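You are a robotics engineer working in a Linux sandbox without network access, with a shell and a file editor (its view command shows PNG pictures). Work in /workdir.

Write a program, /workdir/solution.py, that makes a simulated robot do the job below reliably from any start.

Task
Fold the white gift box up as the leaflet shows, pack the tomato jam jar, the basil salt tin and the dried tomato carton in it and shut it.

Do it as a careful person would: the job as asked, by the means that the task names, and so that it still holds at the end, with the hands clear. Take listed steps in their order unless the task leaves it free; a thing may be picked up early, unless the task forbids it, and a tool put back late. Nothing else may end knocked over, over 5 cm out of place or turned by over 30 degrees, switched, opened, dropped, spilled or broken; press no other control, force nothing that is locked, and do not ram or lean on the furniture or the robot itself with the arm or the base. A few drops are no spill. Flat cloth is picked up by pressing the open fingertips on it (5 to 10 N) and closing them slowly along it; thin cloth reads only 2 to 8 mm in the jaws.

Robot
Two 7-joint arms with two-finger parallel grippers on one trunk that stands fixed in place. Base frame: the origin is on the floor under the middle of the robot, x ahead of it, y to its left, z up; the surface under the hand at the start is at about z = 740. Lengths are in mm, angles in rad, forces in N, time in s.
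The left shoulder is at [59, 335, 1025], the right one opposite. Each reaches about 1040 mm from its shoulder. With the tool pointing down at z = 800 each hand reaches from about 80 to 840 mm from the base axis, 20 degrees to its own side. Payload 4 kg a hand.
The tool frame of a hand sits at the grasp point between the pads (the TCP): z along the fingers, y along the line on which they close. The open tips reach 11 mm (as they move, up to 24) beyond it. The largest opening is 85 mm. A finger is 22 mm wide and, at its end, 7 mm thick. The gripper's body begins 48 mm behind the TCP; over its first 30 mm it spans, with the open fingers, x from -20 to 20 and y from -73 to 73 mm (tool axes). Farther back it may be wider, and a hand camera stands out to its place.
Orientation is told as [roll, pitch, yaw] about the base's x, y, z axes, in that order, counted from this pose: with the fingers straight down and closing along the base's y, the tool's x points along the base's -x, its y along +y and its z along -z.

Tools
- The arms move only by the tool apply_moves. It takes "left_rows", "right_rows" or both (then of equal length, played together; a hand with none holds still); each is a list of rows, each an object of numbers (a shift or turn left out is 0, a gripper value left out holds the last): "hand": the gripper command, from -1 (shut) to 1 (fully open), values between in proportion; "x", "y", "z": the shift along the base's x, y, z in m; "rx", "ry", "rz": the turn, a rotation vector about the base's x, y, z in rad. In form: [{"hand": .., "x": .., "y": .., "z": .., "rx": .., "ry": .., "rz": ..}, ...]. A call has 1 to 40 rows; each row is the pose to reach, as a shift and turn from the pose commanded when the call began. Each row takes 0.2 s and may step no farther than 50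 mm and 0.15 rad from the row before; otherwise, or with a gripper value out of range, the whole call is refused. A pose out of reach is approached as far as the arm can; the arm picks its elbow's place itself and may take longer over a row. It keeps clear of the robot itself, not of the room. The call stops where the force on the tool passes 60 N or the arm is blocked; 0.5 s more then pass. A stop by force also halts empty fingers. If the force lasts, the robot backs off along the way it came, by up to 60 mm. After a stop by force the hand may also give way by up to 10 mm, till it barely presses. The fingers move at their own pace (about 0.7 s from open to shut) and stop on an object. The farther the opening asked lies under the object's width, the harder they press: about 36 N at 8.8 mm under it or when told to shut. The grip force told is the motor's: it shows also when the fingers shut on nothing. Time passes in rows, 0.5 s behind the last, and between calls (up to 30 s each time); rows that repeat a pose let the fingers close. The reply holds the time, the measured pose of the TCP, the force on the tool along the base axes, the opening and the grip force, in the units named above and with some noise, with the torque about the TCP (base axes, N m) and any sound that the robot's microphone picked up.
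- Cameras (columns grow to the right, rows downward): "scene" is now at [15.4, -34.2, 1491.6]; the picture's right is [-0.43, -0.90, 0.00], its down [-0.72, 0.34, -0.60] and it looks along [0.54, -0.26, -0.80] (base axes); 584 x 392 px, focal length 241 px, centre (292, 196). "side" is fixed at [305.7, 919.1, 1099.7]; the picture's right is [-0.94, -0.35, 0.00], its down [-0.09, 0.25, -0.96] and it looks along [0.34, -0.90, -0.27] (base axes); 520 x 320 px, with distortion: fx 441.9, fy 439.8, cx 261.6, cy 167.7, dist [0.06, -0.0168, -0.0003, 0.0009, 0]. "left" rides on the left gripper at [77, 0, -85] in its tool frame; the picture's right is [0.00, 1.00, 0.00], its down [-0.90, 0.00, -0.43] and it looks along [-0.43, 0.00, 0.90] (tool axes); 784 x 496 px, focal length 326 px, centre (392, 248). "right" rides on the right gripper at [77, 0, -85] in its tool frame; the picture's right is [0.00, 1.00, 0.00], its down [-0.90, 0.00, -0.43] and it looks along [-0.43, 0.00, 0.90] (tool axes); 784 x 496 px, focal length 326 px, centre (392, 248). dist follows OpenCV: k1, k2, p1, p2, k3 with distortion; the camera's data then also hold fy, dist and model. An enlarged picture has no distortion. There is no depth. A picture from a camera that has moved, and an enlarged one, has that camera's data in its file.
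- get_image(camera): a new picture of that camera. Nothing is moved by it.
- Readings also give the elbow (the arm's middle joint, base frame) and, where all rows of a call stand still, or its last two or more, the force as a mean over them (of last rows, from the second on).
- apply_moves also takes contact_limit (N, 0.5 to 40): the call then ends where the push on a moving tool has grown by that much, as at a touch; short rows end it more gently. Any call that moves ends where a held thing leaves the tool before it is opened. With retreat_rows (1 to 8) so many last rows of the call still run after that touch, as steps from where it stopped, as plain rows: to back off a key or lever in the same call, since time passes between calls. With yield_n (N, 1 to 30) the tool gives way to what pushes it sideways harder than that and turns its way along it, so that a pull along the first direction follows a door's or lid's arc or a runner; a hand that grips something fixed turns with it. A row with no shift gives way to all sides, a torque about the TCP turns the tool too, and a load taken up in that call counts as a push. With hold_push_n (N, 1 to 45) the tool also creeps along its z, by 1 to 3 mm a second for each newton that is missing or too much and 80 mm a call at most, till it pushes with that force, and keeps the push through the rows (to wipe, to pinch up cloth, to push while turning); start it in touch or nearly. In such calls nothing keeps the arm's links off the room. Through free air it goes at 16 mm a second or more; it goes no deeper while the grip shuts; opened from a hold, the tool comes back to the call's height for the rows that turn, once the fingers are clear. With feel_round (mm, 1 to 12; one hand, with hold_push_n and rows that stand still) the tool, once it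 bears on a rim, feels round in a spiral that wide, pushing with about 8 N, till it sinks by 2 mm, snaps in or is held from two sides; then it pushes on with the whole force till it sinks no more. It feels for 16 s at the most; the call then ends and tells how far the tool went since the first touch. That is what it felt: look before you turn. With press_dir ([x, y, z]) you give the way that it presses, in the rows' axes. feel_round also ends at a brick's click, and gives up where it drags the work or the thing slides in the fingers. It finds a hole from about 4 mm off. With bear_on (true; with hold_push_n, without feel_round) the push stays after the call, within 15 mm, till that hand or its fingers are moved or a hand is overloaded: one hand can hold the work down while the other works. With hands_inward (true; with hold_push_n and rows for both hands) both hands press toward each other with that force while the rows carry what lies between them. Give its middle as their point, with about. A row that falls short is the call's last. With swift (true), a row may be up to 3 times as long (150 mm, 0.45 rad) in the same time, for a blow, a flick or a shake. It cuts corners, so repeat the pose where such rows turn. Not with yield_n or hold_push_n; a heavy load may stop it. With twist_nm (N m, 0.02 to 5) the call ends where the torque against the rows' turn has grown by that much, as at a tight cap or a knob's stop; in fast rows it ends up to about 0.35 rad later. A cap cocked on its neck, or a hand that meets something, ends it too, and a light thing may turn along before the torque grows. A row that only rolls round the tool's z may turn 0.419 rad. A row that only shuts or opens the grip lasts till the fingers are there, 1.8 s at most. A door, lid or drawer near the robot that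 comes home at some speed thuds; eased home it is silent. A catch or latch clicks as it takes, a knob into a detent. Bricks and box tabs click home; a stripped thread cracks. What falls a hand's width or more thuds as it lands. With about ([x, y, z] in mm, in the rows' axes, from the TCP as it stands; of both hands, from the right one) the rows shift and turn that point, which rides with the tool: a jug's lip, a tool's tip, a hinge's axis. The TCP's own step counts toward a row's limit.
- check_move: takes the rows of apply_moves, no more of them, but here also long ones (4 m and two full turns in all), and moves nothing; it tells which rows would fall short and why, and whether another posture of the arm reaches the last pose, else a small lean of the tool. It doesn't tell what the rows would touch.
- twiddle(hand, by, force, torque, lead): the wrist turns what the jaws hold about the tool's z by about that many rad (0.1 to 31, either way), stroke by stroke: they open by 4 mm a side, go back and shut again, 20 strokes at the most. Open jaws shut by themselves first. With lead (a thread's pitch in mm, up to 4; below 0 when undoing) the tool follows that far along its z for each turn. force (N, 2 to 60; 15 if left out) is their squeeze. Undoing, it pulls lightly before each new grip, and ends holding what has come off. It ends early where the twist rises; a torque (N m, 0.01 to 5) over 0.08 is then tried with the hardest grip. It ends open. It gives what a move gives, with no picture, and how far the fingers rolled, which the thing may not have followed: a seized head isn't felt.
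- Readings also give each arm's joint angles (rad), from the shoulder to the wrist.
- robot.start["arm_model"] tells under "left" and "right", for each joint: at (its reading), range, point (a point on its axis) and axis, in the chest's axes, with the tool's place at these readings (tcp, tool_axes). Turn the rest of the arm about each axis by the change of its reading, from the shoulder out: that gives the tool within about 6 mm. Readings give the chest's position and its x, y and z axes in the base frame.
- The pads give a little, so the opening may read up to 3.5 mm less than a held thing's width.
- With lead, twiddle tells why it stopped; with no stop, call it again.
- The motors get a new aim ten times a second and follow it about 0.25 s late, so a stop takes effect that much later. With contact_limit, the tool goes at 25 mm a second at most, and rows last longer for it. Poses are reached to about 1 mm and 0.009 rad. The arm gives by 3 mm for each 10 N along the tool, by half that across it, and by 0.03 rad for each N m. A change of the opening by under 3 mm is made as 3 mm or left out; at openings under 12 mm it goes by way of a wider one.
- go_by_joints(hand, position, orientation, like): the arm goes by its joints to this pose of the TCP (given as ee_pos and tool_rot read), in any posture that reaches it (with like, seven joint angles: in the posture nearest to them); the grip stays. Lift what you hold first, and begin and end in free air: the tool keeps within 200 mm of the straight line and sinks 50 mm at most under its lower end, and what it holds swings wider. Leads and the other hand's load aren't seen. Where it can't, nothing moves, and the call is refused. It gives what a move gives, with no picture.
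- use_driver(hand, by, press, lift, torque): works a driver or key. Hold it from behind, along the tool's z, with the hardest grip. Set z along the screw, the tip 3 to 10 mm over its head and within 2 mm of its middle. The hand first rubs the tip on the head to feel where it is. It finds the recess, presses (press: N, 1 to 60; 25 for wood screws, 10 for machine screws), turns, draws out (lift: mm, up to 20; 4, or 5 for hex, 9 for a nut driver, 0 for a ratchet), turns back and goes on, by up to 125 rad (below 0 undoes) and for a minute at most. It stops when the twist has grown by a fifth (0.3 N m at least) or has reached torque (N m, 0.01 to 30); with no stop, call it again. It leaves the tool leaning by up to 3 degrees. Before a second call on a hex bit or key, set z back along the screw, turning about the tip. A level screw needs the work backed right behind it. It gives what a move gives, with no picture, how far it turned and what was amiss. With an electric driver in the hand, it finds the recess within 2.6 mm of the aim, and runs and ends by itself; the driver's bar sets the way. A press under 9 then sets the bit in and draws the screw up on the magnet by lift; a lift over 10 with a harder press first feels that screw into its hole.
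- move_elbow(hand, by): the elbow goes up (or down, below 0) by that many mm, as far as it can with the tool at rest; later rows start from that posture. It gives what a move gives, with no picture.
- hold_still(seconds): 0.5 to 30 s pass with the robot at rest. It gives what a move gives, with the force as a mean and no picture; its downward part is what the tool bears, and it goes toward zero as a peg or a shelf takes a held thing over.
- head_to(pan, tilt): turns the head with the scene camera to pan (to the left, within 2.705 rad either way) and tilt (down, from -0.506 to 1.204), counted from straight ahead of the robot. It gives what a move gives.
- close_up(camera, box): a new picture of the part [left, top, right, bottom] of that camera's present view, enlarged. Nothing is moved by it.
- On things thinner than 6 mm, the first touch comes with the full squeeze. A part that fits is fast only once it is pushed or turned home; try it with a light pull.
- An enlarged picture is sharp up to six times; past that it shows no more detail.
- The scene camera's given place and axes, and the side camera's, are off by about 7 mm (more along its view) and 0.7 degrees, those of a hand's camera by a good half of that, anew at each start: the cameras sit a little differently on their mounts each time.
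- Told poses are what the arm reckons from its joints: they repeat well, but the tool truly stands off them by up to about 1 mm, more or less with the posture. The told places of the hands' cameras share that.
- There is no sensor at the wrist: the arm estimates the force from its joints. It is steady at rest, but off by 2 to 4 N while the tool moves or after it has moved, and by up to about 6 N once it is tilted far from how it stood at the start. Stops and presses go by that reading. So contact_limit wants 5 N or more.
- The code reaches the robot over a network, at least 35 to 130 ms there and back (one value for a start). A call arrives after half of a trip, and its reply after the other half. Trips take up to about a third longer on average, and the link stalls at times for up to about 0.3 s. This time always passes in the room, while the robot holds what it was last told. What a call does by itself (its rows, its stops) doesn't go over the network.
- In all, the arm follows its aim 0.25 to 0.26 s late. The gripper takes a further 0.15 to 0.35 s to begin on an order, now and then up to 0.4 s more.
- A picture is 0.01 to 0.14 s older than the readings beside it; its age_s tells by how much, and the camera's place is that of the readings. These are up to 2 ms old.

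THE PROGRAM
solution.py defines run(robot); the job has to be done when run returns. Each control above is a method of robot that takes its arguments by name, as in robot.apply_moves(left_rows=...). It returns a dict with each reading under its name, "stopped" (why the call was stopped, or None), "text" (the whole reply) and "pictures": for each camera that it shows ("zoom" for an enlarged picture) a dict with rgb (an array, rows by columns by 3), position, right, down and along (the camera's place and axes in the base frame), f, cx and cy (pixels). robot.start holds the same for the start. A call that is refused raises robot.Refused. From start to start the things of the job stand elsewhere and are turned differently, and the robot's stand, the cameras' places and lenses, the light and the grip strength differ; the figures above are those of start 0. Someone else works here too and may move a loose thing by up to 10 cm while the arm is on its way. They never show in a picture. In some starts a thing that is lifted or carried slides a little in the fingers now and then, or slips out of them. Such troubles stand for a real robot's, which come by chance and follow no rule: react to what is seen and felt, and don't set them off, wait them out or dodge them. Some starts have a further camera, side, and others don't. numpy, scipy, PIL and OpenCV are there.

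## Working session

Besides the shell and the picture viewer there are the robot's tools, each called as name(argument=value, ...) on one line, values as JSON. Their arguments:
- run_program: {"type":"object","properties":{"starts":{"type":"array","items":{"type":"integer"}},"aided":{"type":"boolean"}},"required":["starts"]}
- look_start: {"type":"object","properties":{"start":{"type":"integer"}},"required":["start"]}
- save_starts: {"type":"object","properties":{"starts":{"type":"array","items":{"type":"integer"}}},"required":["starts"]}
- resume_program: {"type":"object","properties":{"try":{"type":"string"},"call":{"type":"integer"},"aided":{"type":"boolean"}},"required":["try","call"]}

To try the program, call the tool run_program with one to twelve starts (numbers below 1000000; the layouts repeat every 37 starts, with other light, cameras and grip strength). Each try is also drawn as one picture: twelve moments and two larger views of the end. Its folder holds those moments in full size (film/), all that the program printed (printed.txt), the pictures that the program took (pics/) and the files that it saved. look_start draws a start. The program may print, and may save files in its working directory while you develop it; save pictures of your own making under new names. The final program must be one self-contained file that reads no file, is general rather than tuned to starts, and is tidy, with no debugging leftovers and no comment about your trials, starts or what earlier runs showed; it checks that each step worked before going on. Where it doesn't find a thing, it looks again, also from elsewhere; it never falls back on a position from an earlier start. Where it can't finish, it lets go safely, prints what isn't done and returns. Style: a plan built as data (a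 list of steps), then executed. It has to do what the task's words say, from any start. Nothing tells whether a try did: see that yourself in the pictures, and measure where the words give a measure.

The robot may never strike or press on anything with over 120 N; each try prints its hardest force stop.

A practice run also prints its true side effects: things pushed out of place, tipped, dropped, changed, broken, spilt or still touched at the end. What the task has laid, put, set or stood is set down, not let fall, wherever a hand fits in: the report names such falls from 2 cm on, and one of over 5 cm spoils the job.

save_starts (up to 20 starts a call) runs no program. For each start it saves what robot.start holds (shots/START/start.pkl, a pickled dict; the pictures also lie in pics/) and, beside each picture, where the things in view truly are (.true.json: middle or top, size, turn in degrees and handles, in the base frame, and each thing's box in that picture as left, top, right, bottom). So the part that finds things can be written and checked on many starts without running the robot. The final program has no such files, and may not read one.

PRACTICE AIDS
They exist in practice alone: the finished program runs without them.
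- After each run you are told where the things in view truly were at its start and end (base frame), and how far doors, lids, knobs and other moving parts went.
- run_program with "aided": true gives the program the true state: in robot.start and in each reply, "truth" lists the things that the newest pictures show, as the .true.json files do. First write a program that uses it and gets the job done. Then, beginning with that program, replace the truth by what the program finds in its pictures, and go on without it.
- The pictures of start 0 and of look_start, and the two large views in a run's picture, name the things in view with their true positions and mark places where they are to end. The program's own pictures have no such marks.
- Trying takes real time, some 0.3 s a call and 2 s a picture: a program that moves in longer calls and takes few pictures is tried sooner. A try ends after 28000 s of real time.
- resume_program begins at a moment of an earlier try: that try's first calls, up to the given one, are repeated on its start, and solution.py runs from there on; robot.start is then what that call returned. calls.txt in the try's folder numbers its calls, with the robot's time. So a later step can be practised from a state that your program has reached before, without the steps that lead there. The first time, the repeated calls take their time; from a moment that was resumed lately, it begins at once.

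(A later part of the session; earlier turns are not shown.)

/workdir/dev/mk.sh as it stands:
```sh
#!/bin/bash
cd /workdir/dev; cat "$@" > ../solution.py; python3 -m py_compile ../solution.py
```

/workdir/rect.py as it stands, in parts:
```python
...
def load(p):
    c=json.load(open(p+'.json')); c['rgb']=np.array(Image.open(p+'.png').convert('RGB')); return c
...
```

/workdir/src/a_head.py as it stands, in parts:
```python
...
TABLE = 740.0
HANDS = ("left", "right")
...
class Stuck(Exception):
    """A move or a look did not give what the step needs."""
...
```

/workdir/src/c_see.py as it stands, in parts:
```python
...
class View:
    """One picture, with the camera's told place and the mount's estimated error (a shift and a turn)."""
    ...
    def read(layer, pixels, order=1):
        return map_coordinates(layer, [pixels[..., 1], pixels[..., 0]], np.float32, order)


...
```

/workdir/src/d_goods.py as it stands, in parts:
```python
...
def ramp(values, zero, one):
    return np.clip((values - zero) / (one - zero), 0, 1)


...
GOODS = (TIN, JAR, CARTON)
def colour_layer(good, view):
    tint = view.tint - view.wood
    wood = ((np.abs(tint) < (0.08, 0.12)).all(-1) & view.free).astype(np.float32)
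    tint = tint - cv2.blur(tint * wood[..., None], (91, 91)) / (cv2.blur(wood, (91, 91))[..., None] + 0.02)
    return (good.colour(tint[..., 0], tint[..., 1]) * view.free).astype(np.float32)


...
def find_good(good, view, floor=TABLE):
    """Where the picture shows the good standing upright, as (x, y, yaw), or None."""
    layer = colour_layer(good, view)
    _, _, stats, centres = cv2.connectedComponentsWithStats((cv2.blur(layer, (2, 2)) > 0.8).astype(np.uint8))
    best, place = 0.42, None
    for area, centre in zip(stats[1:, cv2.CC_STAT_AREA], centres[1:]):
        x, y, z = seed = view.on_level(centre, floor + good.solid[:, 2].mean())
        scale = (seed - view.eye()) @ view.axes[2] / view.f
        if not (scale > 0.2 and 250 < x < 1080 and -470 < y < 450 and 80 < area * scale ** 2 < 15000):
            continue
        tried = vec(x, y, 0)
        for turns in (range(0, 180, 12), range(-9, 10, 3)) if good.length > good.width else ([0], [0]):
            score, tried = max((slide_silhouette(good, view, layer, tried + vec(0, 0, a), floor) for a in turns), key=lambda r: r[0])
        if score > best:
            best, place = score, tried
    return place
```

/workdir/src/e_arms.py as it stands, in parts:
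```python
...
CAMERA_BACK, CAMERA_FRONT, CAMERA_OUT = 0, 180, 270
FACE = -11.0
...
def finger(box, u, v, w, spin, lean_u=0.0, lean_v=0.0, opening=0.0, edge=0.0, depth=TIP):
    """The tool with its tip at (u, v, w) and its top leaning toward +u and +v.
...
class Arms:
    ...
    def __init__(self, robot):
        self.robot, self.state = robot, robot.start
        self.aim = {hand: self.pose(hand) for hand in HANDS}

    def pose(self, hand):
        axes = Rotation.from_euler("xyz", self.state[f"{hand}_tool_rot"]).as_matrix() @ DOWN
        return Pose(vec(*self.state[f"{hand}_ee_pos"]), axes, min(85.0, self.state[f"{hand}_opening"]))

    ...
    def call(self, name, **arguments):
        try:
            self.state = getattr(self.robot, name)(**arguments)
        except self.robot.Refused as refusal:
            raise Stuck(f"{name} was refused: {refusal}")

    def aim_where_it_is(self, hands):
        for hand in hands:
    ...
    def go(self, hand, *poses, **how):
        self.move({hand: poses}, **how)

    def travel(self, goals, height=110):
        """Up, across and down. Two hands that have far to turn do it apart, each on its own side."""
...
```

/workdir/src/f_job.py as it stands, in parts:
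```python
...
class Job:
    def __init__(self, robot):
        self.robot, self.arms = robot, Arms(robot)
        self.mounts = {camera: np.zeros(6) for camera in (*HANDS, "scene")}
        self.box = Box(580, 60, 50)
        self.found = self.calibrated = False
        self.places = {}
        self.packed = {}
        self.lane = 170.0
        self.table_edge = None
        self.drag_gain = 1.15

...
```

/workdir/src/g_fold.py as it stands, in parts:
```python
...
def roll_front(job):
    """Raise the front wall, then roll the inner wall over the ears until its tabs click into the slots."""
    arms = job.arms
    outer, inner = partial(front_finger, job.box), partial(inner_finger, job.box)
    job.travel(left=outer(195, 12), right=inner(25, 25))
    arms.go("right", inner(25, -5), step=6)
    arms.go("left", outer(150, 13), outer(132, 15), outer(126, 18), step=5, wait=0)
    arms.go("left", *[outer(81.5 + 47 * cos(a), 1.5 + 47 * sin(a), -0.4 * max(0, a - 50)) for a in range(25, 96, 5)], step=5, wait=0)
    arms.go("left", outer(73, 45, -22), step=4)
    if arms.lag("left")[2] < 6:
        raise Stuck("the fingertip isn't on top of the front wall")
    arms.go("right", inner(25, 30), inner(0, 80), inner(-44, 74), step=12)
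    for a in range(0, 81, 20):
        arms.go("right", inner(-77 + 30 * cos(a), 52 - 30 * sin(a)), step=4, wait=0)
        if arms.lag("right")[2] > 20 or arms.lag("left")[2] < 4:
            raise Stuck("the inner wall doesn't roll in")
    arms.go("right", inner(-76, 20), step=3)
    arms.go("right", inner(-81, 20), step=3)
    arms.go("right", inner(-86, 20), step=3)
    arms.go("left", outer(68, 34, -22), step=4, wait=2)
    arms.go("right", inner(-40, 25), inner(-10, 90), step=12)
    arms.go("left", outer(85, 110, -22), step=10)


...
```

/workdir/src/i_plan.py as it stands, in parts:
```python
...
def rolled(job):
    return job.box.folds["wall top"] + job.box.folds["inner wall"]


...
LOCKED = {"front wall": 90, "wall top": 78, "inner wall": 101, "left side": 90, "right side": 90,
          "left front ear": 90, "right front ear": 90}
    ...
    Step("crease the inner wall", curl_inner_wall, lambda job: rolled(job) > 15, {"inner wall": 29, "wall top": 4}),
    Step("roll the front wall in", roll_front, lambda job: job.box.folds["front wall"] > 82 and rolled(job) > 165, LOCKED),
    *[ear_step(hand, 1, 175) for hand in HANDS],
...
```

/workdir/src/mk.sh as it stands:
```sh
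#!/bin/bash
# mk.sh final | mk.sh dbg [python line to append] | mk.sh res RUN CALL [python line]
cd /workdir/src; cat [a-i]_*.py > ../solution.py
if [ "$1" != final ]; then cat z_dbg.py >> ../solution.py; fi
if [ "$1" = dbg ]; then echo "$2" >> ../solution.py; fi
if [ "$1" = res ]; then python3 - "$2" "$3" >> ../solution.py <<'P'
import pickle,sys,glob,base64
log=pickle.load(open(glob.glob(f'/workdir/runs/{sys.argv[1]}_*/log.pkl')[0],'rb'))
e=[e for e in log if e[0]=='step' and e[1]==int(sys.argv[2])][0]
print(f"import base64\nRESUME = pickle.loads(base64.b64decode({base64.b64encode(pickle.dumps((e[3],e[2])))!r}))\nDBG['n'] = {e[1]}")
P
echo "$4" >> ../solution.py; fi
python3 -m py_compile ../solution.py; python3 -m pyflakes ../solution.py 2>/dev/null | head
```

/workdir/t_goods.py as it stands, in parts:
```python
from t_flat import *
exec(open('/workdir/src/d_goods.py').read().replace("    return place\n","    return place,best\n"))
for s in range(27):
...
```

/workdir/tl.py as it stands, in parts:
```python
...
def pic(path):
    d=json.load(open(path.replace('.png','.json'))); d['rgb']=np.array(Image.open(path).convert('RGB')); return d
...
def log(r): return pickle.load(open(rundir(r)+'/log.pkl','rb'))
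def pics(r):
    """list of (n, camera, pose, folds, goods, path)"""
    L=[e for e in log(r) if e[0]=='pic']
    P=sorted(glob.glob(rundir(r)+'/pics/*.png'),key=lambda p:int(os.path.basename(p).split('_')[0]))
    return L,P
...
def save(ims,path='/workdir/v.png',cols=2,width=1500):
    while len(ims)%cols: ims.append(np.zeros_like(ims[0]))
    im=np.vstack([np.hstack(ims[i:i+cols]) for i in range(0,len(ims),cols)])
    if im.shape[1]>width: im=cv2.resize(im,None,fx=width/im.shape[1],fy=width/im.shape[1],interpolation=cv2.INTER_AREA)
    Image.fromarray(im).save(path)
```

```bash
cd /workdir/runs/052_start4; cut -c1-190 moves.txt | sed -n '/roll the front/,/crease the left wing/p'
```

```text
== roll the front wall in
80 t=205.4 roll_front:782 L[0.3,-206.0,10.9] e1.1 f[-1,-1,2] R[0.4,35.2,20.5] e0.9 f[1,0,2] elb-65 box488,171,87,0
81 t=207.2 roll_front:783 L[0.2,-205.8,12.2] e0.3 f[-1,-1,2] R[1.3,34.2,7.3] e17.3 f[-7,5,29] elb-56 box489,173,87,0
82 t=211.0 roll_front:784 L[0.1,-146.0,23.8] e10.1 f[0,-14,2] R[1.8,34.5,7.5] e17.6 f[-7,5,29] elb-56 box488,173,87,0 FW=14 WT=14 IW=71
83 t=214.6 roll_front:785 L[0.7,-91.9,55.7] e11.5 f[2,-2,16] R[2.2,34.8,7.5] e17.6 f[-6,5,29] elb-56 box488,174,87,0 FW=81 IW=67 LFE=88 RFE=88
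84 t=215.8 roll_front:786 L[0.5,-86.3,55.8] e15.3 f[2,-2,22] R[2.2,34.8,7.5] e17.6 f[-6,5,29] elb-56 box488,174,87,0 FW=87 IW=61
85 t=218.9 roll_front:789 L[0.5,-86.6,55.7] e15.2 f[1,-2,23] R[0.0,-33.5,69.5] e1.0 f[2,2,1] elb-103 box488,174,87,0
86 t=220.7 roll_front:791 L[0.3,-88.7,55.1] e15.3 f[2,-4,21] R[0.7,-34.9,48.5] e3.0 f[0,4,6] elb-94 box488,174,87,0 FW=84 WT=15 IW=88
87 t=221.9 roll_front:791 L[0.3,-87.2,55.0] e14.7 f[2,-2,22] R[0.5,-35.5,39.5] e4.7 f[-1,7,7] elb-90 box488,174,87,0 FW=86 WT=12 IW=101 RS=83
88 t=223.1 roll_front:791 L[0.4,-86.6,55.0] e14.5 f[2,-1,23] R[1.4,-40.7,29.3] e4.2 f[1,7,6] elb-86 box488,174,87,2 FW=88 IW=117 LS=85 LFE=89 RS=85 RFE=89
89 t=224.3 roll_front:791 L[0.5,-87.4,54.9] e14.6 f[2,-2,21] R[1.3,-46.7,22.9] e6.0 f[1,9,6] elb-86 box489,173,87,5 FW=90 WT=15 IW=127
90 t=225.4 roll_front:791 L[0.5,-88.2,54.6] e14.6 f[2,-3,21] R[1.4,-53.2,17.4] e8.8 f[-1,13,5] elb-86 box489,173,87,7 WT=28 LS=87 RS=87
91 t=226.6 roll_front:794 L[0.5,-87.7,54.3] e14.1 f[2,-2,21] R[1.4,-58.8,13.6] e7.5 f[1,10,2] elb-86 box490,173,87,8 WT=41 IW=124
92 t=227.8 roll_front:795 L[0.4,-86.9,53.8] e13.4 f[2,-1,20] R[1.7,-63.7,12.3] e7.9 f[1,9,2] elb-87 box490,173,87,8 WT=50
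93 t=229.0 roll_front:796 L[0.3,-86.9,53.3] e13.0 f[2,-2,19] R[1.7,-67.6,11.9] e9.0 f[0,12,2] elb-88 box490,173,87,9 WT=58 IW=122
94 t=230.7 roll_front:797 L[0.2,-83.7,52.0] e22.9 f[1,-2,35] R[1.7,-66.6,10.4] e10.3 f[1,11,2] elb-88 box490,173,87,6 WT=73 IW=108 BW=-2 LS=88 RS=88
95 t=234.3 roll_front:798 L[-0.1,-82.9,51.8] e22.5 f[2,1,36] R[0.0,0.3,84.6] e0.7 f[1,1,2] elb-103 box490,173,87,4 WT=77 IW=102
96 t=236.6 roll_front:799 L[-0.1,-95.7,105.8] e0.5 f[0,1,-2] R[0.1,-0.1,84.4] e0.5 f[1,1,2] elb-103 box490,173,87,0 WT=72 IW=106
98 t=247.8 views_of_box:572 L[79.4,59.1,149.7] e0.6 f[-1,-1,0] R[-79.4,51.3,149.5] e0.8 f[0,0,0] elb-135 box490,173,87,0
  look 490,174,86.9 FW=91 WT=80 IW=106 LS=89 RS=89 LFE=90 RFE=90 err -0.3,1.0,-0.1 WT:80!72
== fold in the left back ear
101 t=252.8 fold_ear:752 L[140.9,116.7,19.9] e0.4 f[-2,-2,0] R[-0.1,-20.4,12.2] e0.4 f[0,0,1] elb-73 box490,173,87,0
102 t=254.4 fold_ear:753 L[140.7,116.8,20.3] e0.7 f[-2,-2,0] R[0.8,-20.4,6.3] e10.3 f[-3,6,15] elb-72 box491,174,87,0 BW=0
103 t=260.9 fold_ear:754 L[69.2,41.5,19.3] e1.0 f[-2,-1,0] R[1.2,-20.9,6.3] e10.3 f[-2,5,14] elb-72 box491,174,87,0 LBE=172
104 t=263.9 fold_ear:755 L[60.9,110.7,19.9] e0.6 f[-2,-1,-1] R[1.2,-20.9,6.3] e10.3 f[-2,5,14] elb-72 box491,174,87,0 WT=71 IW=108 LBE=90
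105 t=266.3 views_of_box:572 L[79.7,58.8,149.5] e0.9 f[-1,-1,0] R[-80.3,50.3,150.1] e0.5 f[1,1,-1] elb-135 box491,174,87,0
  look 491,175,86.8 LBE=92 err -0.4,0.6,-0.2
== fold in the right back ear
108 t=270.1 fold_ear:752 L[-0.1,-19.8,10.6] e1.4 f[-1,0,1] R[-141.0,116.6,20.2] e0.4 f[1,0,2] elb-67 box491,174,87,0
109 t=271.6 fold_ear:753 L[-0.1,-20.0,5.9] e9.9 f[0,6,21] R[-140.8,116.9,20.7] e1.0 f[1,0,2] elb-68 box491,174,87,0
110 t=278.2 fold_ear:754 L[-0.2,-20.1,5.9] e10.0 f[0,6,21] R[-69.1,42.0,20.7] e1.2 f[2,2,1] elb-35 box491,174,87,0 RBE=172
111 t=281.3 fold_ear:755 L[-0.2,-20.1,5.9] e10.0 f[0,6,22] R[-61.2,111.1,20.9] e1.0 f[1,1,1] elb-30 box491,174,87,0 RBE=90
112 t=283.9 views_of_box:572 L[80.0,59.0,149.9] e0.6 f[-2,1,0] R[-80.0,50.3,150.5] e0.6 f[1,1,1] elb-135 box491,174,87,0
  look 491,175,86.8 RBE=91 err 0.1,0.7,-0.2 IW:115!108
== find the table's edge
115 t=288.4 find_table_edge:807 L[79.7,59.4,149.8] e0.7 f[-1,-1,0] R[-190.1,256.8,12.3] e1.1 f[1,0,1] elb-135 box491,174,87,0
116 t=289.9 find_table_edge:808 L[79.7,59.6,149.8] e0.5 f[-1,-1,0] R[-189.5,256.2,1.6] e7.6 f[-3,2,20] elb-130 box491,174,87,0
117 t=291.0 find_table_edge:810 L[79.7,59.4,149.7] e0.7 f[-1,-1,0] R[-189.7,256.4,12.3] e0.6 f[0,1,-1] elb-135 box491,174,87,0
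== bring the lid onto the table
118 t=294.4 shift_tray:827 L[-0.1,-77.5,68.9] e1.2 f[-1,0,1] o36.0 R[-220.7,60.2,150.3] e0.8 f[0,1,0] elb-196 box491,174,87,0
119 t=297.7 shift_tray:828 L[-0.3,-78.2,23.5] e0.7 f[-1,-2,1] o9.1 R[-220.7,60.3,150.4] e0.8 f[0,1,0] elb-196 box490,173,87,0 IW=110
120 t=300.3 shift_tray:831 L[3.9,-157.4,23.6] e0.7 f[1,-1,1] o9.1 R[-220.7,60.3,150.4] e0.8 f[0,1,0] elb-196 box570,169,90,0
121 t=302.2 shift_tray:833 L[-0.4,-78.3,23.9] e0.6 f[-1,0,1] o30.5 R[-212.2,151.5,150.4] e0.8 f[0,1,0] elb-196 box575,169,90,0 FW=87 WT=56 IW=93
122 t=303.4 shift_tray:834 L[-0.4,-78.1,80.0] e0.5 f[-1,1,-1] o30.5 R[-212.2,151.4,150.4] e0.8 f[0,1,0] elb-196 box569,169,90,0 FW=54 WT=41 IW=71 LS=83 LFE=85 RS=84 RFE=84
123 t=306.2 views_of_box:572 L[79.3,55.3,149.1] e1.2 f[-2,0,0] R[-79.8,55.4,150.1] e0.5 f[-1,1,1] elb-112 box569,169,90,0 FW=52 LS=82 RS=82
  look 569,170,90.1  err -0.4,0.5,0.1 FW:103!52 WT:73!41 IW:111!70 LFE:99!85 RFE:100!84
== crease the left wing
```

```bash
cd /workdir/src; python3 - <<'E'
s=open('g_fold.py').read()
s=s.replace('''    arms.go("left", outer(68, 34, -22), step=4, wait=2)
    arms.go("right", inner(-40, 25), inner(-10, 90), step=12)
    arms.go("left", outer(85, 110, -22), step=10)
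''','''    arms.go("left", outer(68, 36, -22), step=4)
    for w in (31, 26, 22):
        arms.go("left", finger(job.box, 0, -66, w, CAMERA_FRONT, 8, -5, edge=FACE), step=4, swing=0.06, wait=2)
        if arms.clicks >= clicks + 2:
            job.locked = True
            break
    arms.go("right", inner(-40, 25), inner(-10, 90), step=12)
    arms.go("left", outer(70, 55, -8), outer(85, 110, -22), step=10)
''').replace('''    job.travel(left=outer(195, 12), right=inner(25, 25))
''','''    job.travel(left=outer(195, 12), right=inner(25, 25))
    clicks = arms.clicks
''')
open('g_fold.py','w').write(s)
s=open('e_arms.py').read()
s=s.replace('''        self.aim = {hand: self.pose(hand) for hand in HANDS}

''','''        self.aim = {hand: self.pose(hand) for hand in HANDS}
        self.clicks = 0

''').replace('''            raise Stuck(f"{name} was refused: {refusal}")
''','''            raise Stuck(f"{name} was refused: {refusal}")
        self.clicks += sum(line.count("click") for line in self.state["text"].splitlines() if line.startswith("heard"))
''')
open('e_arms.py','w').write(s)
s=open('f_job.py').read()
s=s.replace("self.found = self.calibrated = False","self.found = self.calibrated = self.locked = False")
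open('f_job.py','w').write(s)
s=open('i_plan.py').read()
s=s.replace('''roll_front, lambda job: job.box.folds["front wall"] > 82 and rolled(job) > 165, LOCKED)''','''roll_front, lambda job: job.locked, LOCKED)''')
open('i_plan.py','w').write(s)
E
./mk.sh res 052 78; head -c 300 ../runs/052_start4/calls.txt; sed -n 76,80p ../runs/052_start4/calls.txt
```

```text
1 0.1 s get_image
2 0.2 s get_image
3 0.4 s get_image
4 10.2 s go_by_joints
5 18.6 s go_by_joints
6 19.6 s head_to
7 19.7 s get_image
8 29.6 s apply_moves
9 29.6 s get_image
10 29.7 s get_image
11 33.0 s apply_moves
12 34.6 s apply_moves
13 40.2 s apply_moves
14 41.1 s apply_moves
15 44.3 s apply_mo76 193.6 s apply_moves
77 193.7 s get_image
78 193.8 s get_image
79 203.4 s apply_moves
80 205.4 s apply_moves
```

resume_program(try="runs/052_start4", call=78, aided=true)

```text
start 4: the program ran to its end; ended at 577 s after 185 calls; force stops 0; side effects: none; picture: runs/053_start4/film.png
truly, at the start (base frame, mm): white gift box middle [597.0, 168.0, 741.0], turned 64.0 degrees; tomato jam jar middle [598.0, -97.0, 759.0], turned 9.0 degrees; white gift box inside top [596.0, 168.0, 743.0], turned 64.0 degrees; basil salt tin middle [475.0, -203.0, 753.0], turned -123.0 degrees; dried tomato carton middle [805.0, -182.0, 753.0], turned 0.0 degrees; white gift box back wall middle [502.0, 214.0, 741.0], turned to -0.0 degrees (shut 90.0, open 0.0); white gift box lid middle [412.0, 257.0, 741.0], turned to 0.0 degrees (shut 90.0, open 0.0); white gift box right back ear middle [551.0, 313.0, 741.0], turned to 0.0 degrees (shut 90.0, open 0.0); white gift box right lid wing middle [452.0, 349.0, 741.0], turned to 0.0 degrees (shut 90.0, open 0.0); white gift box left lid wing middle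 [365.0, 168.0, 741.0], turned to 0.0 degrees (shut 90.0, open 0.0); white gift box left back ear middle [455.0, 114.0, 741.0], turned to 0.0 degrees (shut 90.0, open 0.0); white gift box lid flap middle [325.0, 299.0, 741.0], turned to 0.0 degrees (shut 90.0, open 0.0); white gift box right side middle [645.0, 267.0, 741.0], turned to 0.0 degrees (shut 90.0, open 0.0); white gift box left side middle [549.0, 68.0, 741.0], turned to 0.0 degrees (shut 90.0, open 0.0); white gift box front wall middle [693.0, 122.0, 741.0], turned to -0.0 degrees (shut 90.0, open 0.0); white gift box right front ear middle [742.0, 221.0, 741.0], turned to -0.0 degrees (shut 90.0, open 0.0)
truly, at the end (base frame, mm): white gift box middle [520.0, 168.0, 741.0], turned 90.0 degrees; tomato jam jar middle [598.0, -97.0, 759.0], turned 9.0 degrees; white gift box inside top [518.0, 168.0, 743.0], turned 90.0 degrees; basil salt tin middle [537.0, 131.0, 756.0], turned -71.0 degrees; dried tomato carton middle [805.0, -182.0, 753.0], turned 0.0 degrees; white gift box left lid wing middle [342.0, 86.0, 827.0], turned to 92.7 degrees (shut 90.0, open 0.0); white gift box right lid wing middle [341.0, 249.0, 827.0], turned to 92.5 degrees (shut 90.0, open 0.0); white gift box left back ear middle [442.0, 108.0, 766.0], turned to 90.2 degrees (shut 90.0, open 0.0); white gift box right back ear middle [441.0, 228.0, 766.0], turned to 90.2 degrees (shut 90.0, open 0.0); white gift box left side middle [520.0, 82.0, 766.0], turned to 89.0 degrees (shut 90.0, open 0.0); white gift box right side middle [519.0, 255.0, 766.0], turned to 89.0 degrees (shut 90.0, open 0.0); white gift box back wall middle [418.0, 168.0, 755.0], turned to 33.6 degrees (shut 90.0, open 0.0); white gift box lid middle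 [334.0, 168.0, 810.0], turned to -0.3 degrees (shut 90.0, open 0.0); white gift box left front ear middle [598.0, 111.0, 766.0], turned to 89.6 degrees (shut 90.0, open 0.0); white gift box right front ear middle [598.0, 227.0, 766.0], turned to 89.6 degrees (shut 90.0, open 0.0); white gift box wall top middle [598.0, 169.0, 790.0], turned to 83.9 degrees (shut 90.0, open 0.0)
truly, parts that move: white gift box back wall turns from 90 (shut) to 0 (open) degrees: -0 at the start, -2.5 to 90.5 on the way, 33.6 at the end; white gift box lid turns from 90 (shut) to 0 (open) degrees: 0 at the start, -1.2 to 10.8 on the way, -0.3 at the end; white gift box right back ear turns from 90 (shut) to 0 (open) degrees: 0 at the start, -33.1 to 172 on the way, 90.2 at the end; white gift box right lid wing turns from 90 (shut) to 0 (open) degrees: 0 at the start, 0 to 172 on the way, 92.5 at the end; white gift box left lid wing turns from 90 (shut) to 0 (open) degrees: 0 at the start, 0 to 172 on the way, 92.7 at the end; white gift box left back ear turns from 90 (shut) to 0 (open) degrees: 0 at the start, -32.5 to 172 on the way, 90.2 at the end; white gift box lid flap turns from 90 (shut) to 0 (open) degrees: 0 at the start, 0 to 100.6 on the way, 52.1 at the end; white gift box right side turns from 90 (shut) to 0 (open) degrees: 0 at the start, 0 to 89.1 on the way, 89 at the end
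101 t=249  the front wall in x1  look 490,174,86.9 FW=90 WT=77 IW=101 LS=90 RS=89 LFE=91 RFE=90 err -0.9,1.2,-0.1 WT:77!87 IW:101!92
108 t=268  the left back ear x1  look 491,175,86.5 LBE=91 err -0.3,1.2,0.5
115 t=286 the right back ear x1  look 492,175,86.5 RBE=90 err -0.3,1.0,0.5
118 t=293 d the table's edge x1
126 t=308 lid onto the table x1  look 569,170,90.4  err -0.6,0.7,0.4
136 t=331 ease the left wing x1  look 571,169,91.6 LW=94 err -0.1,0.8,0.6 IW:100!94
146 t=356 ase the right wing x1  look 571,169,91.5 RW=94 err -0.2,1.2,0.5
159 t=394 crease the flap x1  look 574,169,91.3 FL=53 err 0.2,0.2,0.3 WT:91!86
173 t=444 d up the back wall x1  look 574,170,91.1 BW=36 LID=-2 err -0.6,0.6,0.1 IW:99!94 FL:62!52
181 t=461 ring the tray near x1  look 519,170,90.4  err -0.7,1.7,0.4 FL:62!52
pack the basil salt tin: the basil salt tin is nowhere to be seen
pack the basil salt tin: the basil salt tin is nowhere to be seen
pack the basil salt tin: the basil salt tin is nowhere to be seen
263 t=576 the basil salt tin x4  look 519,170,90.4  err -1.5,1.5,0.4 FL:63!52
Not done: pack the basil salt tin; pack the tomato jam jar; pack the dried tomato carton; shut the lid
```

```bash
cd /workdir/runs/053_start4; cut -c1-190 moves.txt | sed -n '12,19p;/pack the basil/,+14p'; cd /workdir; cat > t1.py <<'E'
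from tl import *
L,P=pics(53); print([(e[1],e[2]) for e in L if e[1]>180][:8],len(L),len(P)); P=P[-len(L):]
ims=[pic(p)['rgb'] for e,p in zip(L,P) if e[1]>181][:4]
save(ims)
E
python3 t1.py
```

```text
90 t=224.6 roll_front:794 L[0.9,-88.0,54.6] e14.5 f[1,-3,21] R[1.2,-53.9,17.2] e8.2 f[-1,11,4] elb-86 box490,174,87,7 WT=30 LS=87 RS=87
91 t=225.8 roll_front:797 L[0.8,-87.6,54.2] e14.0 f[1,-2,20] R[0.9,-58.7,13.6] e7.5 f[0,10,1] elb-86 box490,174,87,8 WT=41 IW=124
92 t=226.9 roll_front:798 L[0.4,-87.2,53.8] e13.5 f[1,-2,20] R[1.0,-64.0,12.3] e7.5 f[2,10,2] elb-87 box490,173,87,8 WT=50
93 t=228.1 roll_front:799 L[0.4,-86.9,53.3] e13.0 f[1,-2,19] R[1.1,-67.6,12.0] e9.0 f[0,12,2] elb-88 box491,173,87,9 WT=58 IW=122
94 t=229.5 roll_front:800 L[0.3,-83.9,52.2] e21.1 f[3,-1,33] R[0.9,-66.7,10.4] e10.2 f[0,12,2] elb-88 box490,173,87,5 WT=70 IW=110 BW=-2 LS=88 RS=88
95 t=231.7 roll_front:802 L[-0.0,-84.9,51.3] e22.5 f[1,-1,34] R[1.0,-67.4,11.0] e9.5 f[1,11,2] elb-88 box491,173,87,6 WT=83 IW=98 heard: click, click
96 t=235.3 roll_front:806 L[-0.5,-82.5,50.8] e21.4 f[2,3,35] R[0.1,-0.0,85.1] e0.4 f[2,1,2] elb-103 box491,173,87,3 WT=88 IW=92
97 t=237.9 roll_front:807 L[-0.3,-95.4,105.0] e0.9 f[0,0,1] R[0.3,-0.5,84.7] e0.4 f[2,1,2] elb-103 box491,173,87,0 BW=-0
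== pack the basil salt tin
182 t=464.8 pack:1055 L[249.4,19.6,169.5] e0.9 f[-2,0,2] R[-79.0,54.6,149.5] e0.6 f[0,0,1] elb-110 box520,168,90,0
183 t=469.8 pick:1010 L[249.6,19.6,169.3] e1.0 f[-1,0,1] R[-378.7,64.3,102.2] e0.6 f[0,1,2] o75.6 elb-289 box520,168,90,0
185 t=471.1 pick:1020 L[249.6,19.6,169.3] e1.0 f[-1,-1,1] R[-378.9,53.0,51.8] e0.7 f[1,1,1] o75.6 elb-292 box520,168,90,0
186 t=473.9 pick:1021 L[249.6,19.6,169.3] e1.0 f[-1,0,1] R[-370.3,43.6,5.2] e1.2 f[0,1,2] o75.6 elb-297 box520,168,90,0
187 t=475.9 pick:1022 L[249.6,19.6,169.3] e1.0 f[-1,-1,2] R[-370.2,43.8,5.3] e1.1 f[0,1,2] o50.4 elb-298 box520,168,90,0
188 t=477.5 carry:1036 L[249.6,19.6,169.2] e1.1 f[-1,0,2] R[-370.7,43.4,67.9] e0.6 f[1,1,-1] o50.4 elb-280 box520,168,90,0
189 t=481.5 carry:1038 L[249.7,19.6,169.3] e0.9 f[-1,0,2] R[-34.8,-16.9,67.5] e0.8 f[0,1,-1] o50.4 elb-133 box520,168,90,0
190 t=482.9 carry:1040 L[249.6,19.6,169.3] e1.0 f[-1,0,2] R[-35.2,-17.0,20.5] e0.5 f[-1,1,0] o50.4 elb-121 box520,168,90,0
191 t=484.3 carry:1041 L[249.6,19.6,169.3] e1.0 f[-1,0,2] R[-35.0,-17.8,8.4] e1.0 f[0,1,1] o50.4 elb-120 box520,168,90,0
192 t=486.0 carry:1043 L[249.6,19.6,169.3] e1.0 f[-1,0,2] R[-35.0,-17.8,8.4] e1.0 f[0,1,1] o60.0 elb-120 box520,168,90,0
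193 t=488.0 carry:1044 L[249.6,19.6,169.3] e1.0 f[-1,0,2] R[-48.0,-17.3,116.8] e0.7 f[1,0,-1] o60.0 elb-148 box520,168,90,0
195 t=496.0 views_of_box:574 L[79.5,54.9,149.1] e1.0 f[0,-1,0] R[-79.1,54.9,149.4] e1.2 f[-1,1,0] elb-96 box520,168,90,0
  look 519,170,90.4  err -0.7,1.5,0.4 FL:62!52
198 t=499.4 pack:1055 L[249.7,19.5,169.1] e1.1 f[-1,-1,2] R[-78.8,54.9,149.7] e1.2 f[0,1,0] elb-96 box520,168,90,0
[(181, 'right'), (184, 'right'), (194, 'right'), (196, 'left'), (197, 'right'), (200, 'right'), (201, 'scene'), (202, 'left')] 64 65
```

View /workdir/v.png

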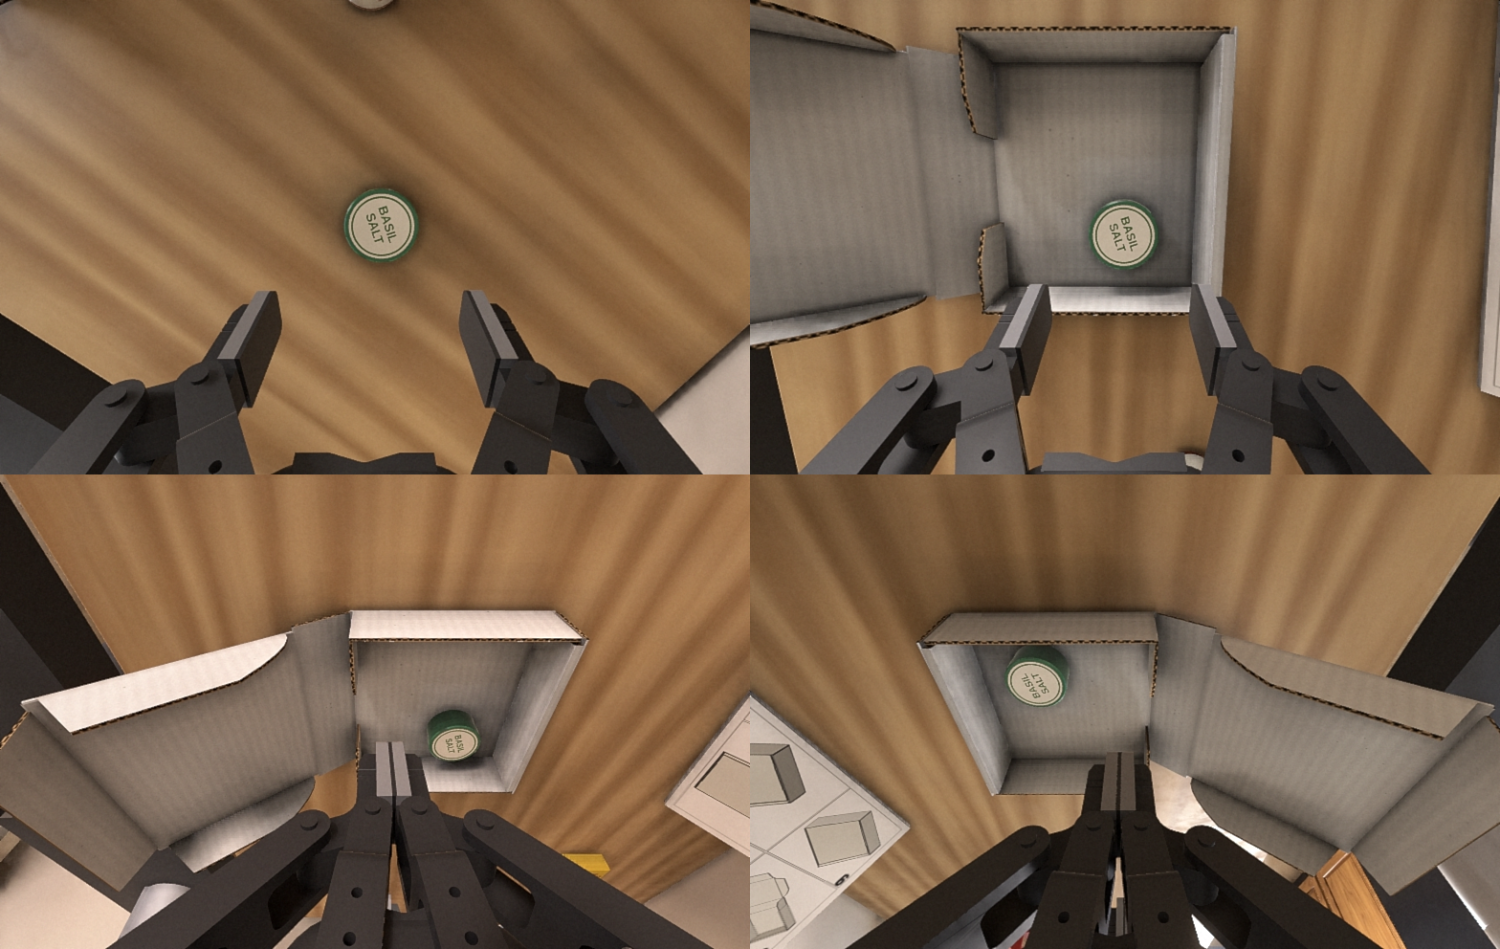

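```bash
cd /workdir; cat > t1.py <<'E'
from tl import *
L,P=pics(53); P=P[-len(L):]
e,path=[(e,p) for e,p in zip(L,P) if e[1]==194][0]
v=View('right',pic(path),np.zeros(6)); t=v.tint-v.wood; print(v.wood)
for name,(x,y) in dict(card=(330,150),card2=(440,100),card3=(300,280),lid=(100,200),label=(375,255),ring=(392,211),ring2=(358,245)).items(): print(name,t[y,x])
import collections
for s in range(0,27,3):
    d=pickle.load(open(f'shots/{s}/start.pkl','rb'))
    for c in ('left','right'):
        v=View(c,d['pictures'][c],np.zeros(6)); w=(v.white>0.99)&v.free
        print(s,c,v.wood.round(2),np.percentile((v.tint-v.wood)[w],[10,50,90],axis=0).round(2).tolist())
E
python3 t1.py; ls runs/049_start4/pics | tail -8
```

```text
[-0.26841354 -0.38467216]
card [0.17940569 0.26731348]
card2 [0.1877408  0.26329517]
card3 [0.20270729 0.31807852]
lid [0.17228174 0.27463818]
label [0.18699646 0.2558074 ]
ring [0.53980255 0.1063199 ]
ring2 [0.27781916 0.21092749]
0 left [-0.25 -0.39] [[0.19, 0.3], [0.2, 0.31], [0.2, 0.32]]
0 right [-0.29 -0.41] [[0.15, 0.27], [0.17, 0.29], [0.21, 0.32]]
3 left [-0.27 -0.34] [[0.17, 0.27], [0.18, 0.29], [0.2, 0.31]]
3 right [-0.25 -0.36] [[0.16, 0.28], [0.19, 0.3], [0.21, 0.33]]
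6 left [-0.3  -0.47] [[0.18, 0.3], [0.2, 0.34], [0.21, 0.35]]
6 right [-0.32 -0.48] [[0.16, 0.29], [0.18, 0.31], [0.21, 0.35]]
9 left [-0.28 -0.42] [[0.15, 0.27], [0.21, 0.31], [0.22, 0.33]]
9 right [-0.28 -0.4 ] [[0.16, 0.28], [0.17, 0.29], [0.22, 0.32]]
12 left [-0.28 -0.45] [[0.14, 0.27], [0.2, 0.31], [0.2, 0.33]]
12 right [-0.27 -0.43] [[0.15, 0.27], [0.16, 0.28], [0.2, 0.32]]
15 left [-0.31 -0.47] [[0.2, 0.33], [0.21, 0.33], [0.21, 0.34]]
15 right [-0.28 -0.45] [[0.16, 0.29], [0.2, 0.31], [0.21, 0.33]]
18 left [-0.29 -0.43] [[0.18, 0.28], [0.19, 0.31], [0.2, 0.32]]
18 right [-0.28 -0.43] [[0.15, 0.28], [0.17, 0.3], [0.21, 0.32]]
21 left [-0.25 -0.35] [[0.19, 0.29], [0.2, 0.3], [0.21, 0.31]]
21 right [-0.32 -0.42] [[0.16, 0.29], [0.21, 0.33], [0.22, 0.34]]
24 left [-0.26 -0.36] [[0.18, 0.27], [0.19, 0.29], [0.2, 0.29]]
24 right [-0.31 -0.5 ] [[0.15, 0.3], [0.2, 0.33], [0.22, 0.35]]
183_right.json
183_right.png
188_right.json
188_right.png
190_right.json
190_right.png
195_right.json
195_right.png
```

```bash
cd /workdir; python3 - <<'E'
s=open('src/d_goods.py').read()
s=s.replace('''    layer = colour_layer(good, view)
    _, _, stats''','''    layer = colour_layer(good, view)
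    if floor > TABLE:
        layer = ramp(layer, 0.6, 1)
    _, _, stats''').replace('''"""Where the picture shows the good standing upright, as (x, y, yaw), or None."""''','''"""Where the picture shows the good standing upright, as (x, y, yaw), or None. On card, only strong colour counts."""''')
open('src/d_goods.py','w').write(s)
E
cat > t1.py <<'E'
from tl import *
L,P=pics(53); P=P[-len(L):]
mounts=[e for e in log(53) if e[0]=='look'][0][4]
for e,p in zip(L,P):
    if e[1] in (194,196,197): print(e[1],[find_good(g,View(e[2],pic(p),mounts[e[2]]),TABLE+3) for g in GOODS],e[5]['basil salt tin'])
for p in sorted(glob.glob('runs/049_start4/pics/*_right.png'))[-5:]:
    print(p,[find_good(g,View('right',pic(p),mounts['right']),TABLE+3) for g in GOODS])
E
python3 t1.py
```

```text
194 [array([538.32012142, 132.96077934,   0.        ]), None, None] (537.0, 131.0, 756.0, -71.0, 0)
196 [None, None, None] (537.0, 131.0, 756.0, -71.0, 0)
197 [None, None, None] (537.0, 131.0, 756.0, -71.0, 0)
runs/049_start4/pics/180_right.png [None, None, None]
runs/049_start4/pics/183_right.png [None, array([596.54448701, -96.42766719,   0.        ]), array([ 802.79161342, -177.78399304,    0.        ])]
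runs/049_start4/pics/188_right.png [None, None, None]
runs/049_start4/pics/190_right.png [array([537.18338237, 135.12531073,   0.        ]), None, None]
runs/049_start4/pics/195_right.png [array([537.16887988, 135.11623392,   0.        ]), None, None]
```

```bash
cd /workdir/src; ./mk.sh res 053 181
```

```text
(no output)
```

resume_program(try="runs/053_start4", call=181, aided=true)

```text
start 4: the program ran to its end; ended at 627 s after 66 calls; force stops 0; side effects: none; picture: runs/054_start4/film.png
truly, at the start (base frame, mm): white gift box middle [597.0, 168.0, 741.0], turned 64.0 degrees; tomato jam jar middle [598.0, -97.0, 759.0], turned 9.0 degrees; white gift box inside top [596.0, 168.0, 743.0], turned 64.0 degrees; basil salt tin middle [475.0, -203.0, 753.0], turned -123.0 degrees; dried tomato carton middle [805.0, -182.0, 753.0], turned 0.0 degrees; white gift box back wall middle [502.0, 214.0, 741.0], turned to -0.0 degrees (shut 90.0, open 0.0); white gift box lid middle [412.0, 257.0, 741.0], turned to 0.0 degrees (shut 90.0, open 0.0); white gift box right back ear middle [551.0, 313.0, 741.0], turned to 0.0 degrees (shut 90.0, open 0.0); white gift box right lid wing middle [452.0, 349.0, 741.0], turned to 0.0 degrees (shut 90.0, open 0.0); white gift box left lid wing middle [365.0, 168.0, 741.0], turned to 0.0 degrees (shut 90.0, open 0.0); white gift box left back ear middle [455.0, 114.0, 741.0], turned to 0.0 degrees (shut 90.0, open 0.0); white gift box lid flap middle [325.0, 299.0, 741.0], turned to 0.0 degrees (shut 90.0, open 0.0); white gift box right side middle [645.0, 267.0, 741.0], turned to 0.0 degrees (shut 90.0, open 0.0); white gift box left side middle [549.0, 68.0, 741.0], turned to 0.0 degrees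 (shut 90.0, open 0.0); white gift box front wall middle [693.0, 122.0, 741.0], turned to -0.0 degrees (shut 90.0, open 0.0); white gift box right front ear middle [742.0, 221.0, 741.0], turned to -0.0 degrees (shut 90.0, open 0.0)
truly, at the end (base frame, mm): white gift box middle [521.0, 168.0, 741.0], turned 90.0 degrees; tomato jam jar middle [537.0, 205.0, 762.0], turned 55.0 degrees; white gift box inside top [519.0, 168.0, 743.0], turned 90.0 degrees; basil salt tin middle [538.0, 131.0, 756.0], turned -72.0 degrees; dried tomato carton middle [474.0, 167.0, 756.0], turned 91.0 degrees; white gift box right back ear middle [442.0, 228.0, 766.0], turned to 90.5 degrees (shut 90.0, open 0.0); white gift box left back ear middle [443.0, 108.0, 766.0], turned to 90.5 degrees (shut 90.0, open 0.0); white gift box right lid wing middle [516.0, 250.0, 770.0], turned to 92.5 degrees (shut 90.0, open 0.0); white gift box left lid wing middle [517.0, 87.0, 770.0], turned to 92.6 degrees (shut 90.0, open 0.0); white gift box right side middle [520.0, 255.0, 766.0], turned to 89.3 degrees (shut 90.0, open 0.0); white gift box left side middle [521.0, 82.0, 766.0], turned to 89.3 degrees (shut 90.0, open 0.0); white gift box lid middle [514.0, 168.0, 789.0], turned to 92.8 degrees (shut 90.0, open 0.0); white gift box back wall middle [438.0, 168.0, 766.0], turned to 87.7 degrees (shut 90.0, open 0.0); white gift box right front ear middle [599.0, 226.0, 766.0], turned to 89.6 degrees (shut 90.0, open 0.0); white gift box wall top middle [599.0, 169.0, 790.0], turned to 84.0 degrees (shut 90.0, open 0.0); white gift box left front ear middle [599.0, 111.0, 766.0], turned to 89.6 degrees (shut 90.0, open 0.0)
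truly, parts that move: white gift box back wall turns from 90 (shut) to 0 (open) degrees: -0 at the start, -2.5 to 90.5 on the way, 87.7 at the end; white gift box lid turns from 90 (shut) to 0 (open) degrees: 0 at the start, -1.2 to 92.8 on the way, 92.8 at the end; white gift box right back ear turns from 90 (shut) to 0 (open) degrees: 0 at the start, -31.9 to 172 on the way, 90.5 at the end; white gift box right lid wing turns from 90 (shut) to 0 (open) degrees: 0 at the start, 0 to 172 on the way, 92.5 at the end; white gift box left lid wing turns from 90 (shut) to 0 (open) degrees: 0 at the start, 0 to 172 on the way, 92.6 at the end; white gift box left back ear turns from 90 (shut) to 0 (open) degrees: 0 at the start, -32.2 to 172 on the way, 90.5 at the end; white gift box lid flap turns from 90 (shut) to 0 (open) degrees: 0 at the start, 0 to 105.3 on the way, 86.9 at the end; white gift box right side turns from 90 (shut) to 0 (open) degrees: 0 at the start, 0 to 89.3 on the way, 89.3 at the end
197 t=496 the basil salt tin x1  look 519,169,90.4  err -1.2,1.5,0.4 FL:62!52
213 t=532 the tomato jam jar x1  look 519,170,90.4  err -1.2,1.6,0.4 FL:62!52
229 t=570 ried tomato carton x1  look 519,170,90.4  err -1.1,1.7,0.4 IW:101!95 FL:62!52 LFE:95!90
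247 t=626 shut the lid x1  look 521,170,90.4 BW=88 LID=89 FL=88 err 0.2,1.7,0.4 LW:87!92 RW:100!93
The box is folded, packed and shut.
```

View /workdir/runs/054_start4/film.png

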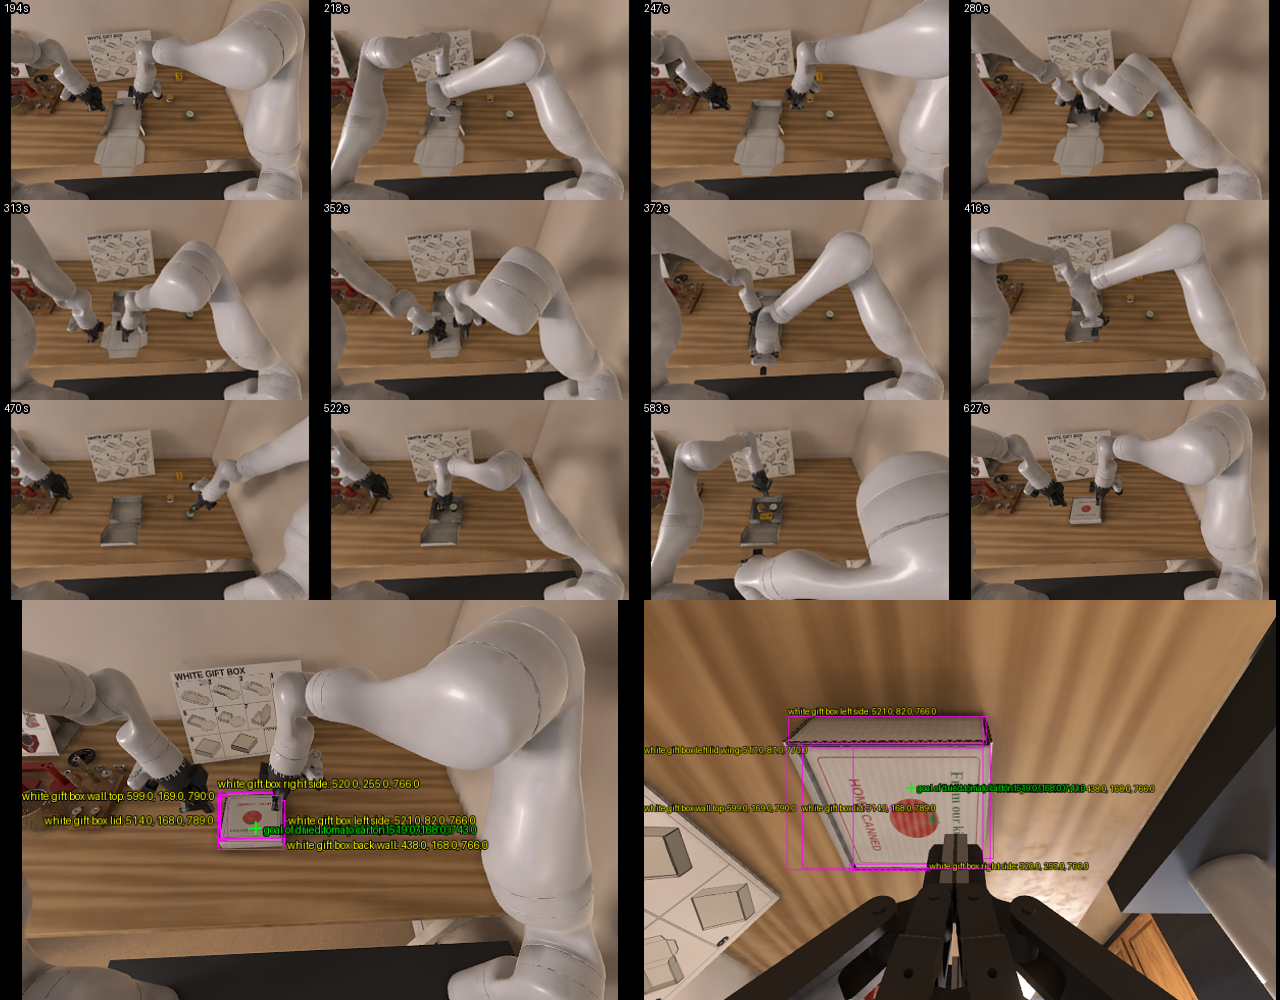

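```bash
cd /workdir; cp solution.py dev/sol_054.py; cp -r src dev/src_054; cut -c1-170 runs/054_start4/moves.txt | sed -n '/shut the lid/,$p'
```

```text
== shut the lid
231 t=581.6 shut_lid:927 L[0.2,-80.5,63.1] e0.6 f[0,1,1] R[4.4,302.8,95.1] e1.5 f[1,0,1] elb-103 box520,168,90,0
232 t=583.3 shut_lid:928 L[-0.3,-80.7,51.3] e11.7 f[1,-1,17] R[4.6,302.8,95.5] e1.5 f[1,1,1] elb-103 box520,168,90,0
233 t=589.0 shut_lid:929 L[-0.4,-80.5,51.3] e11.7 f[1,0,18] R[0.4,77.3,167.1] e0.8 f[3,2,0] elb-130 box519,168,90,0 LID=7
234 t=592.6 shut_lid:930 L[-0.4,-80.4,51.3] e11.6 f[1,-1,17] R[0.6,59.4,71.3] e1.6 f[2,1,5] elb-118 box519,168,90,0 BW=90 LID=53
235 t=594.6 shut_lid:931 L[-0.2,-126.1,77.6] e1.0 f[-1,0,0] R[0.6,59.2,70.8] e1.3 f[2,1,5] elb-119 box519,168,90,0
236 t=596.0 shut_lid:932 L[-0.3,-126.2,77.9] e0.8 f[-1,0,0] R[1.2,56.2,64.4] e1.7 f[0,2,4] elb-133 box519,168,90,0 LID=65
237 t=600.3 shut_lid:933 L[-0.0,-80.8,53.9] e1.1 f[0,-1,1] R[1.2,56.3,64.5] e1.7 f[1,4,3] elb-133 box519,168,90,0 FL=97
238 t=601.7 shut_lid:934 L[-0.0,-80.8,51.1] e10.8 f[2,4,18] R[1.1,56.3,64.3] e1.6 f[1,3,2] elb-133 box519,168,90,0
239 t=603.9 shut_lid:935 L[0.0,-81.7,51.0] e10.8 f[1,0,17] R[0.2,-6.7,92.4] e2.1 f[1,4,3] elb-139 box521,168,90,0 FL=96
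240 t=606.1 shut_lid:936 L[0.0,-81.7,51.0] e10.8 f[0,0,16] R[0.7,-18.9,70.0] e2.7 f[0,3,6] elb-144 box521,168,90,0 LID=79 FL=105
241 t=608.6 shut_lid:937 L[-0.1,-116.2,59.9] e0.8 f[-1,0,2] R[0.4,-19.3,68.0] e0.8 f[1,2,4] elb-143 box521,168,90,0 LID=82 FL=95
242 t=610.6 shut_lid:938 L[-0.3,-116.4,60.2] e0.7 f[-1,0,1] R[0.4,-29.0,52.4] e1.0 f[1,2,3] elb-150 box521,168,90,0 LID=92 FL=87
243 t=615.2 shut_lid:939 L[-0.3,-116.3,60.2] e0.6 f[-1,0,2] R[0.6,171.6,224.3] e1.2 f[1,0,0] elb-191 box521,168,90,0
245 t=626.3 views_of_box:576 L[79.5,54.0,149.2] e1.1 f[0,0,1] R[-79.3,55.9,149.9] e0.8 f[0,1,1] elb-138 box521,168,90,0 BW=88
  look 521,170,90.4 BW=88 LID=89 FL=88 err 0.2,1.7,0.4 LW:87!92 RW:100!93
```

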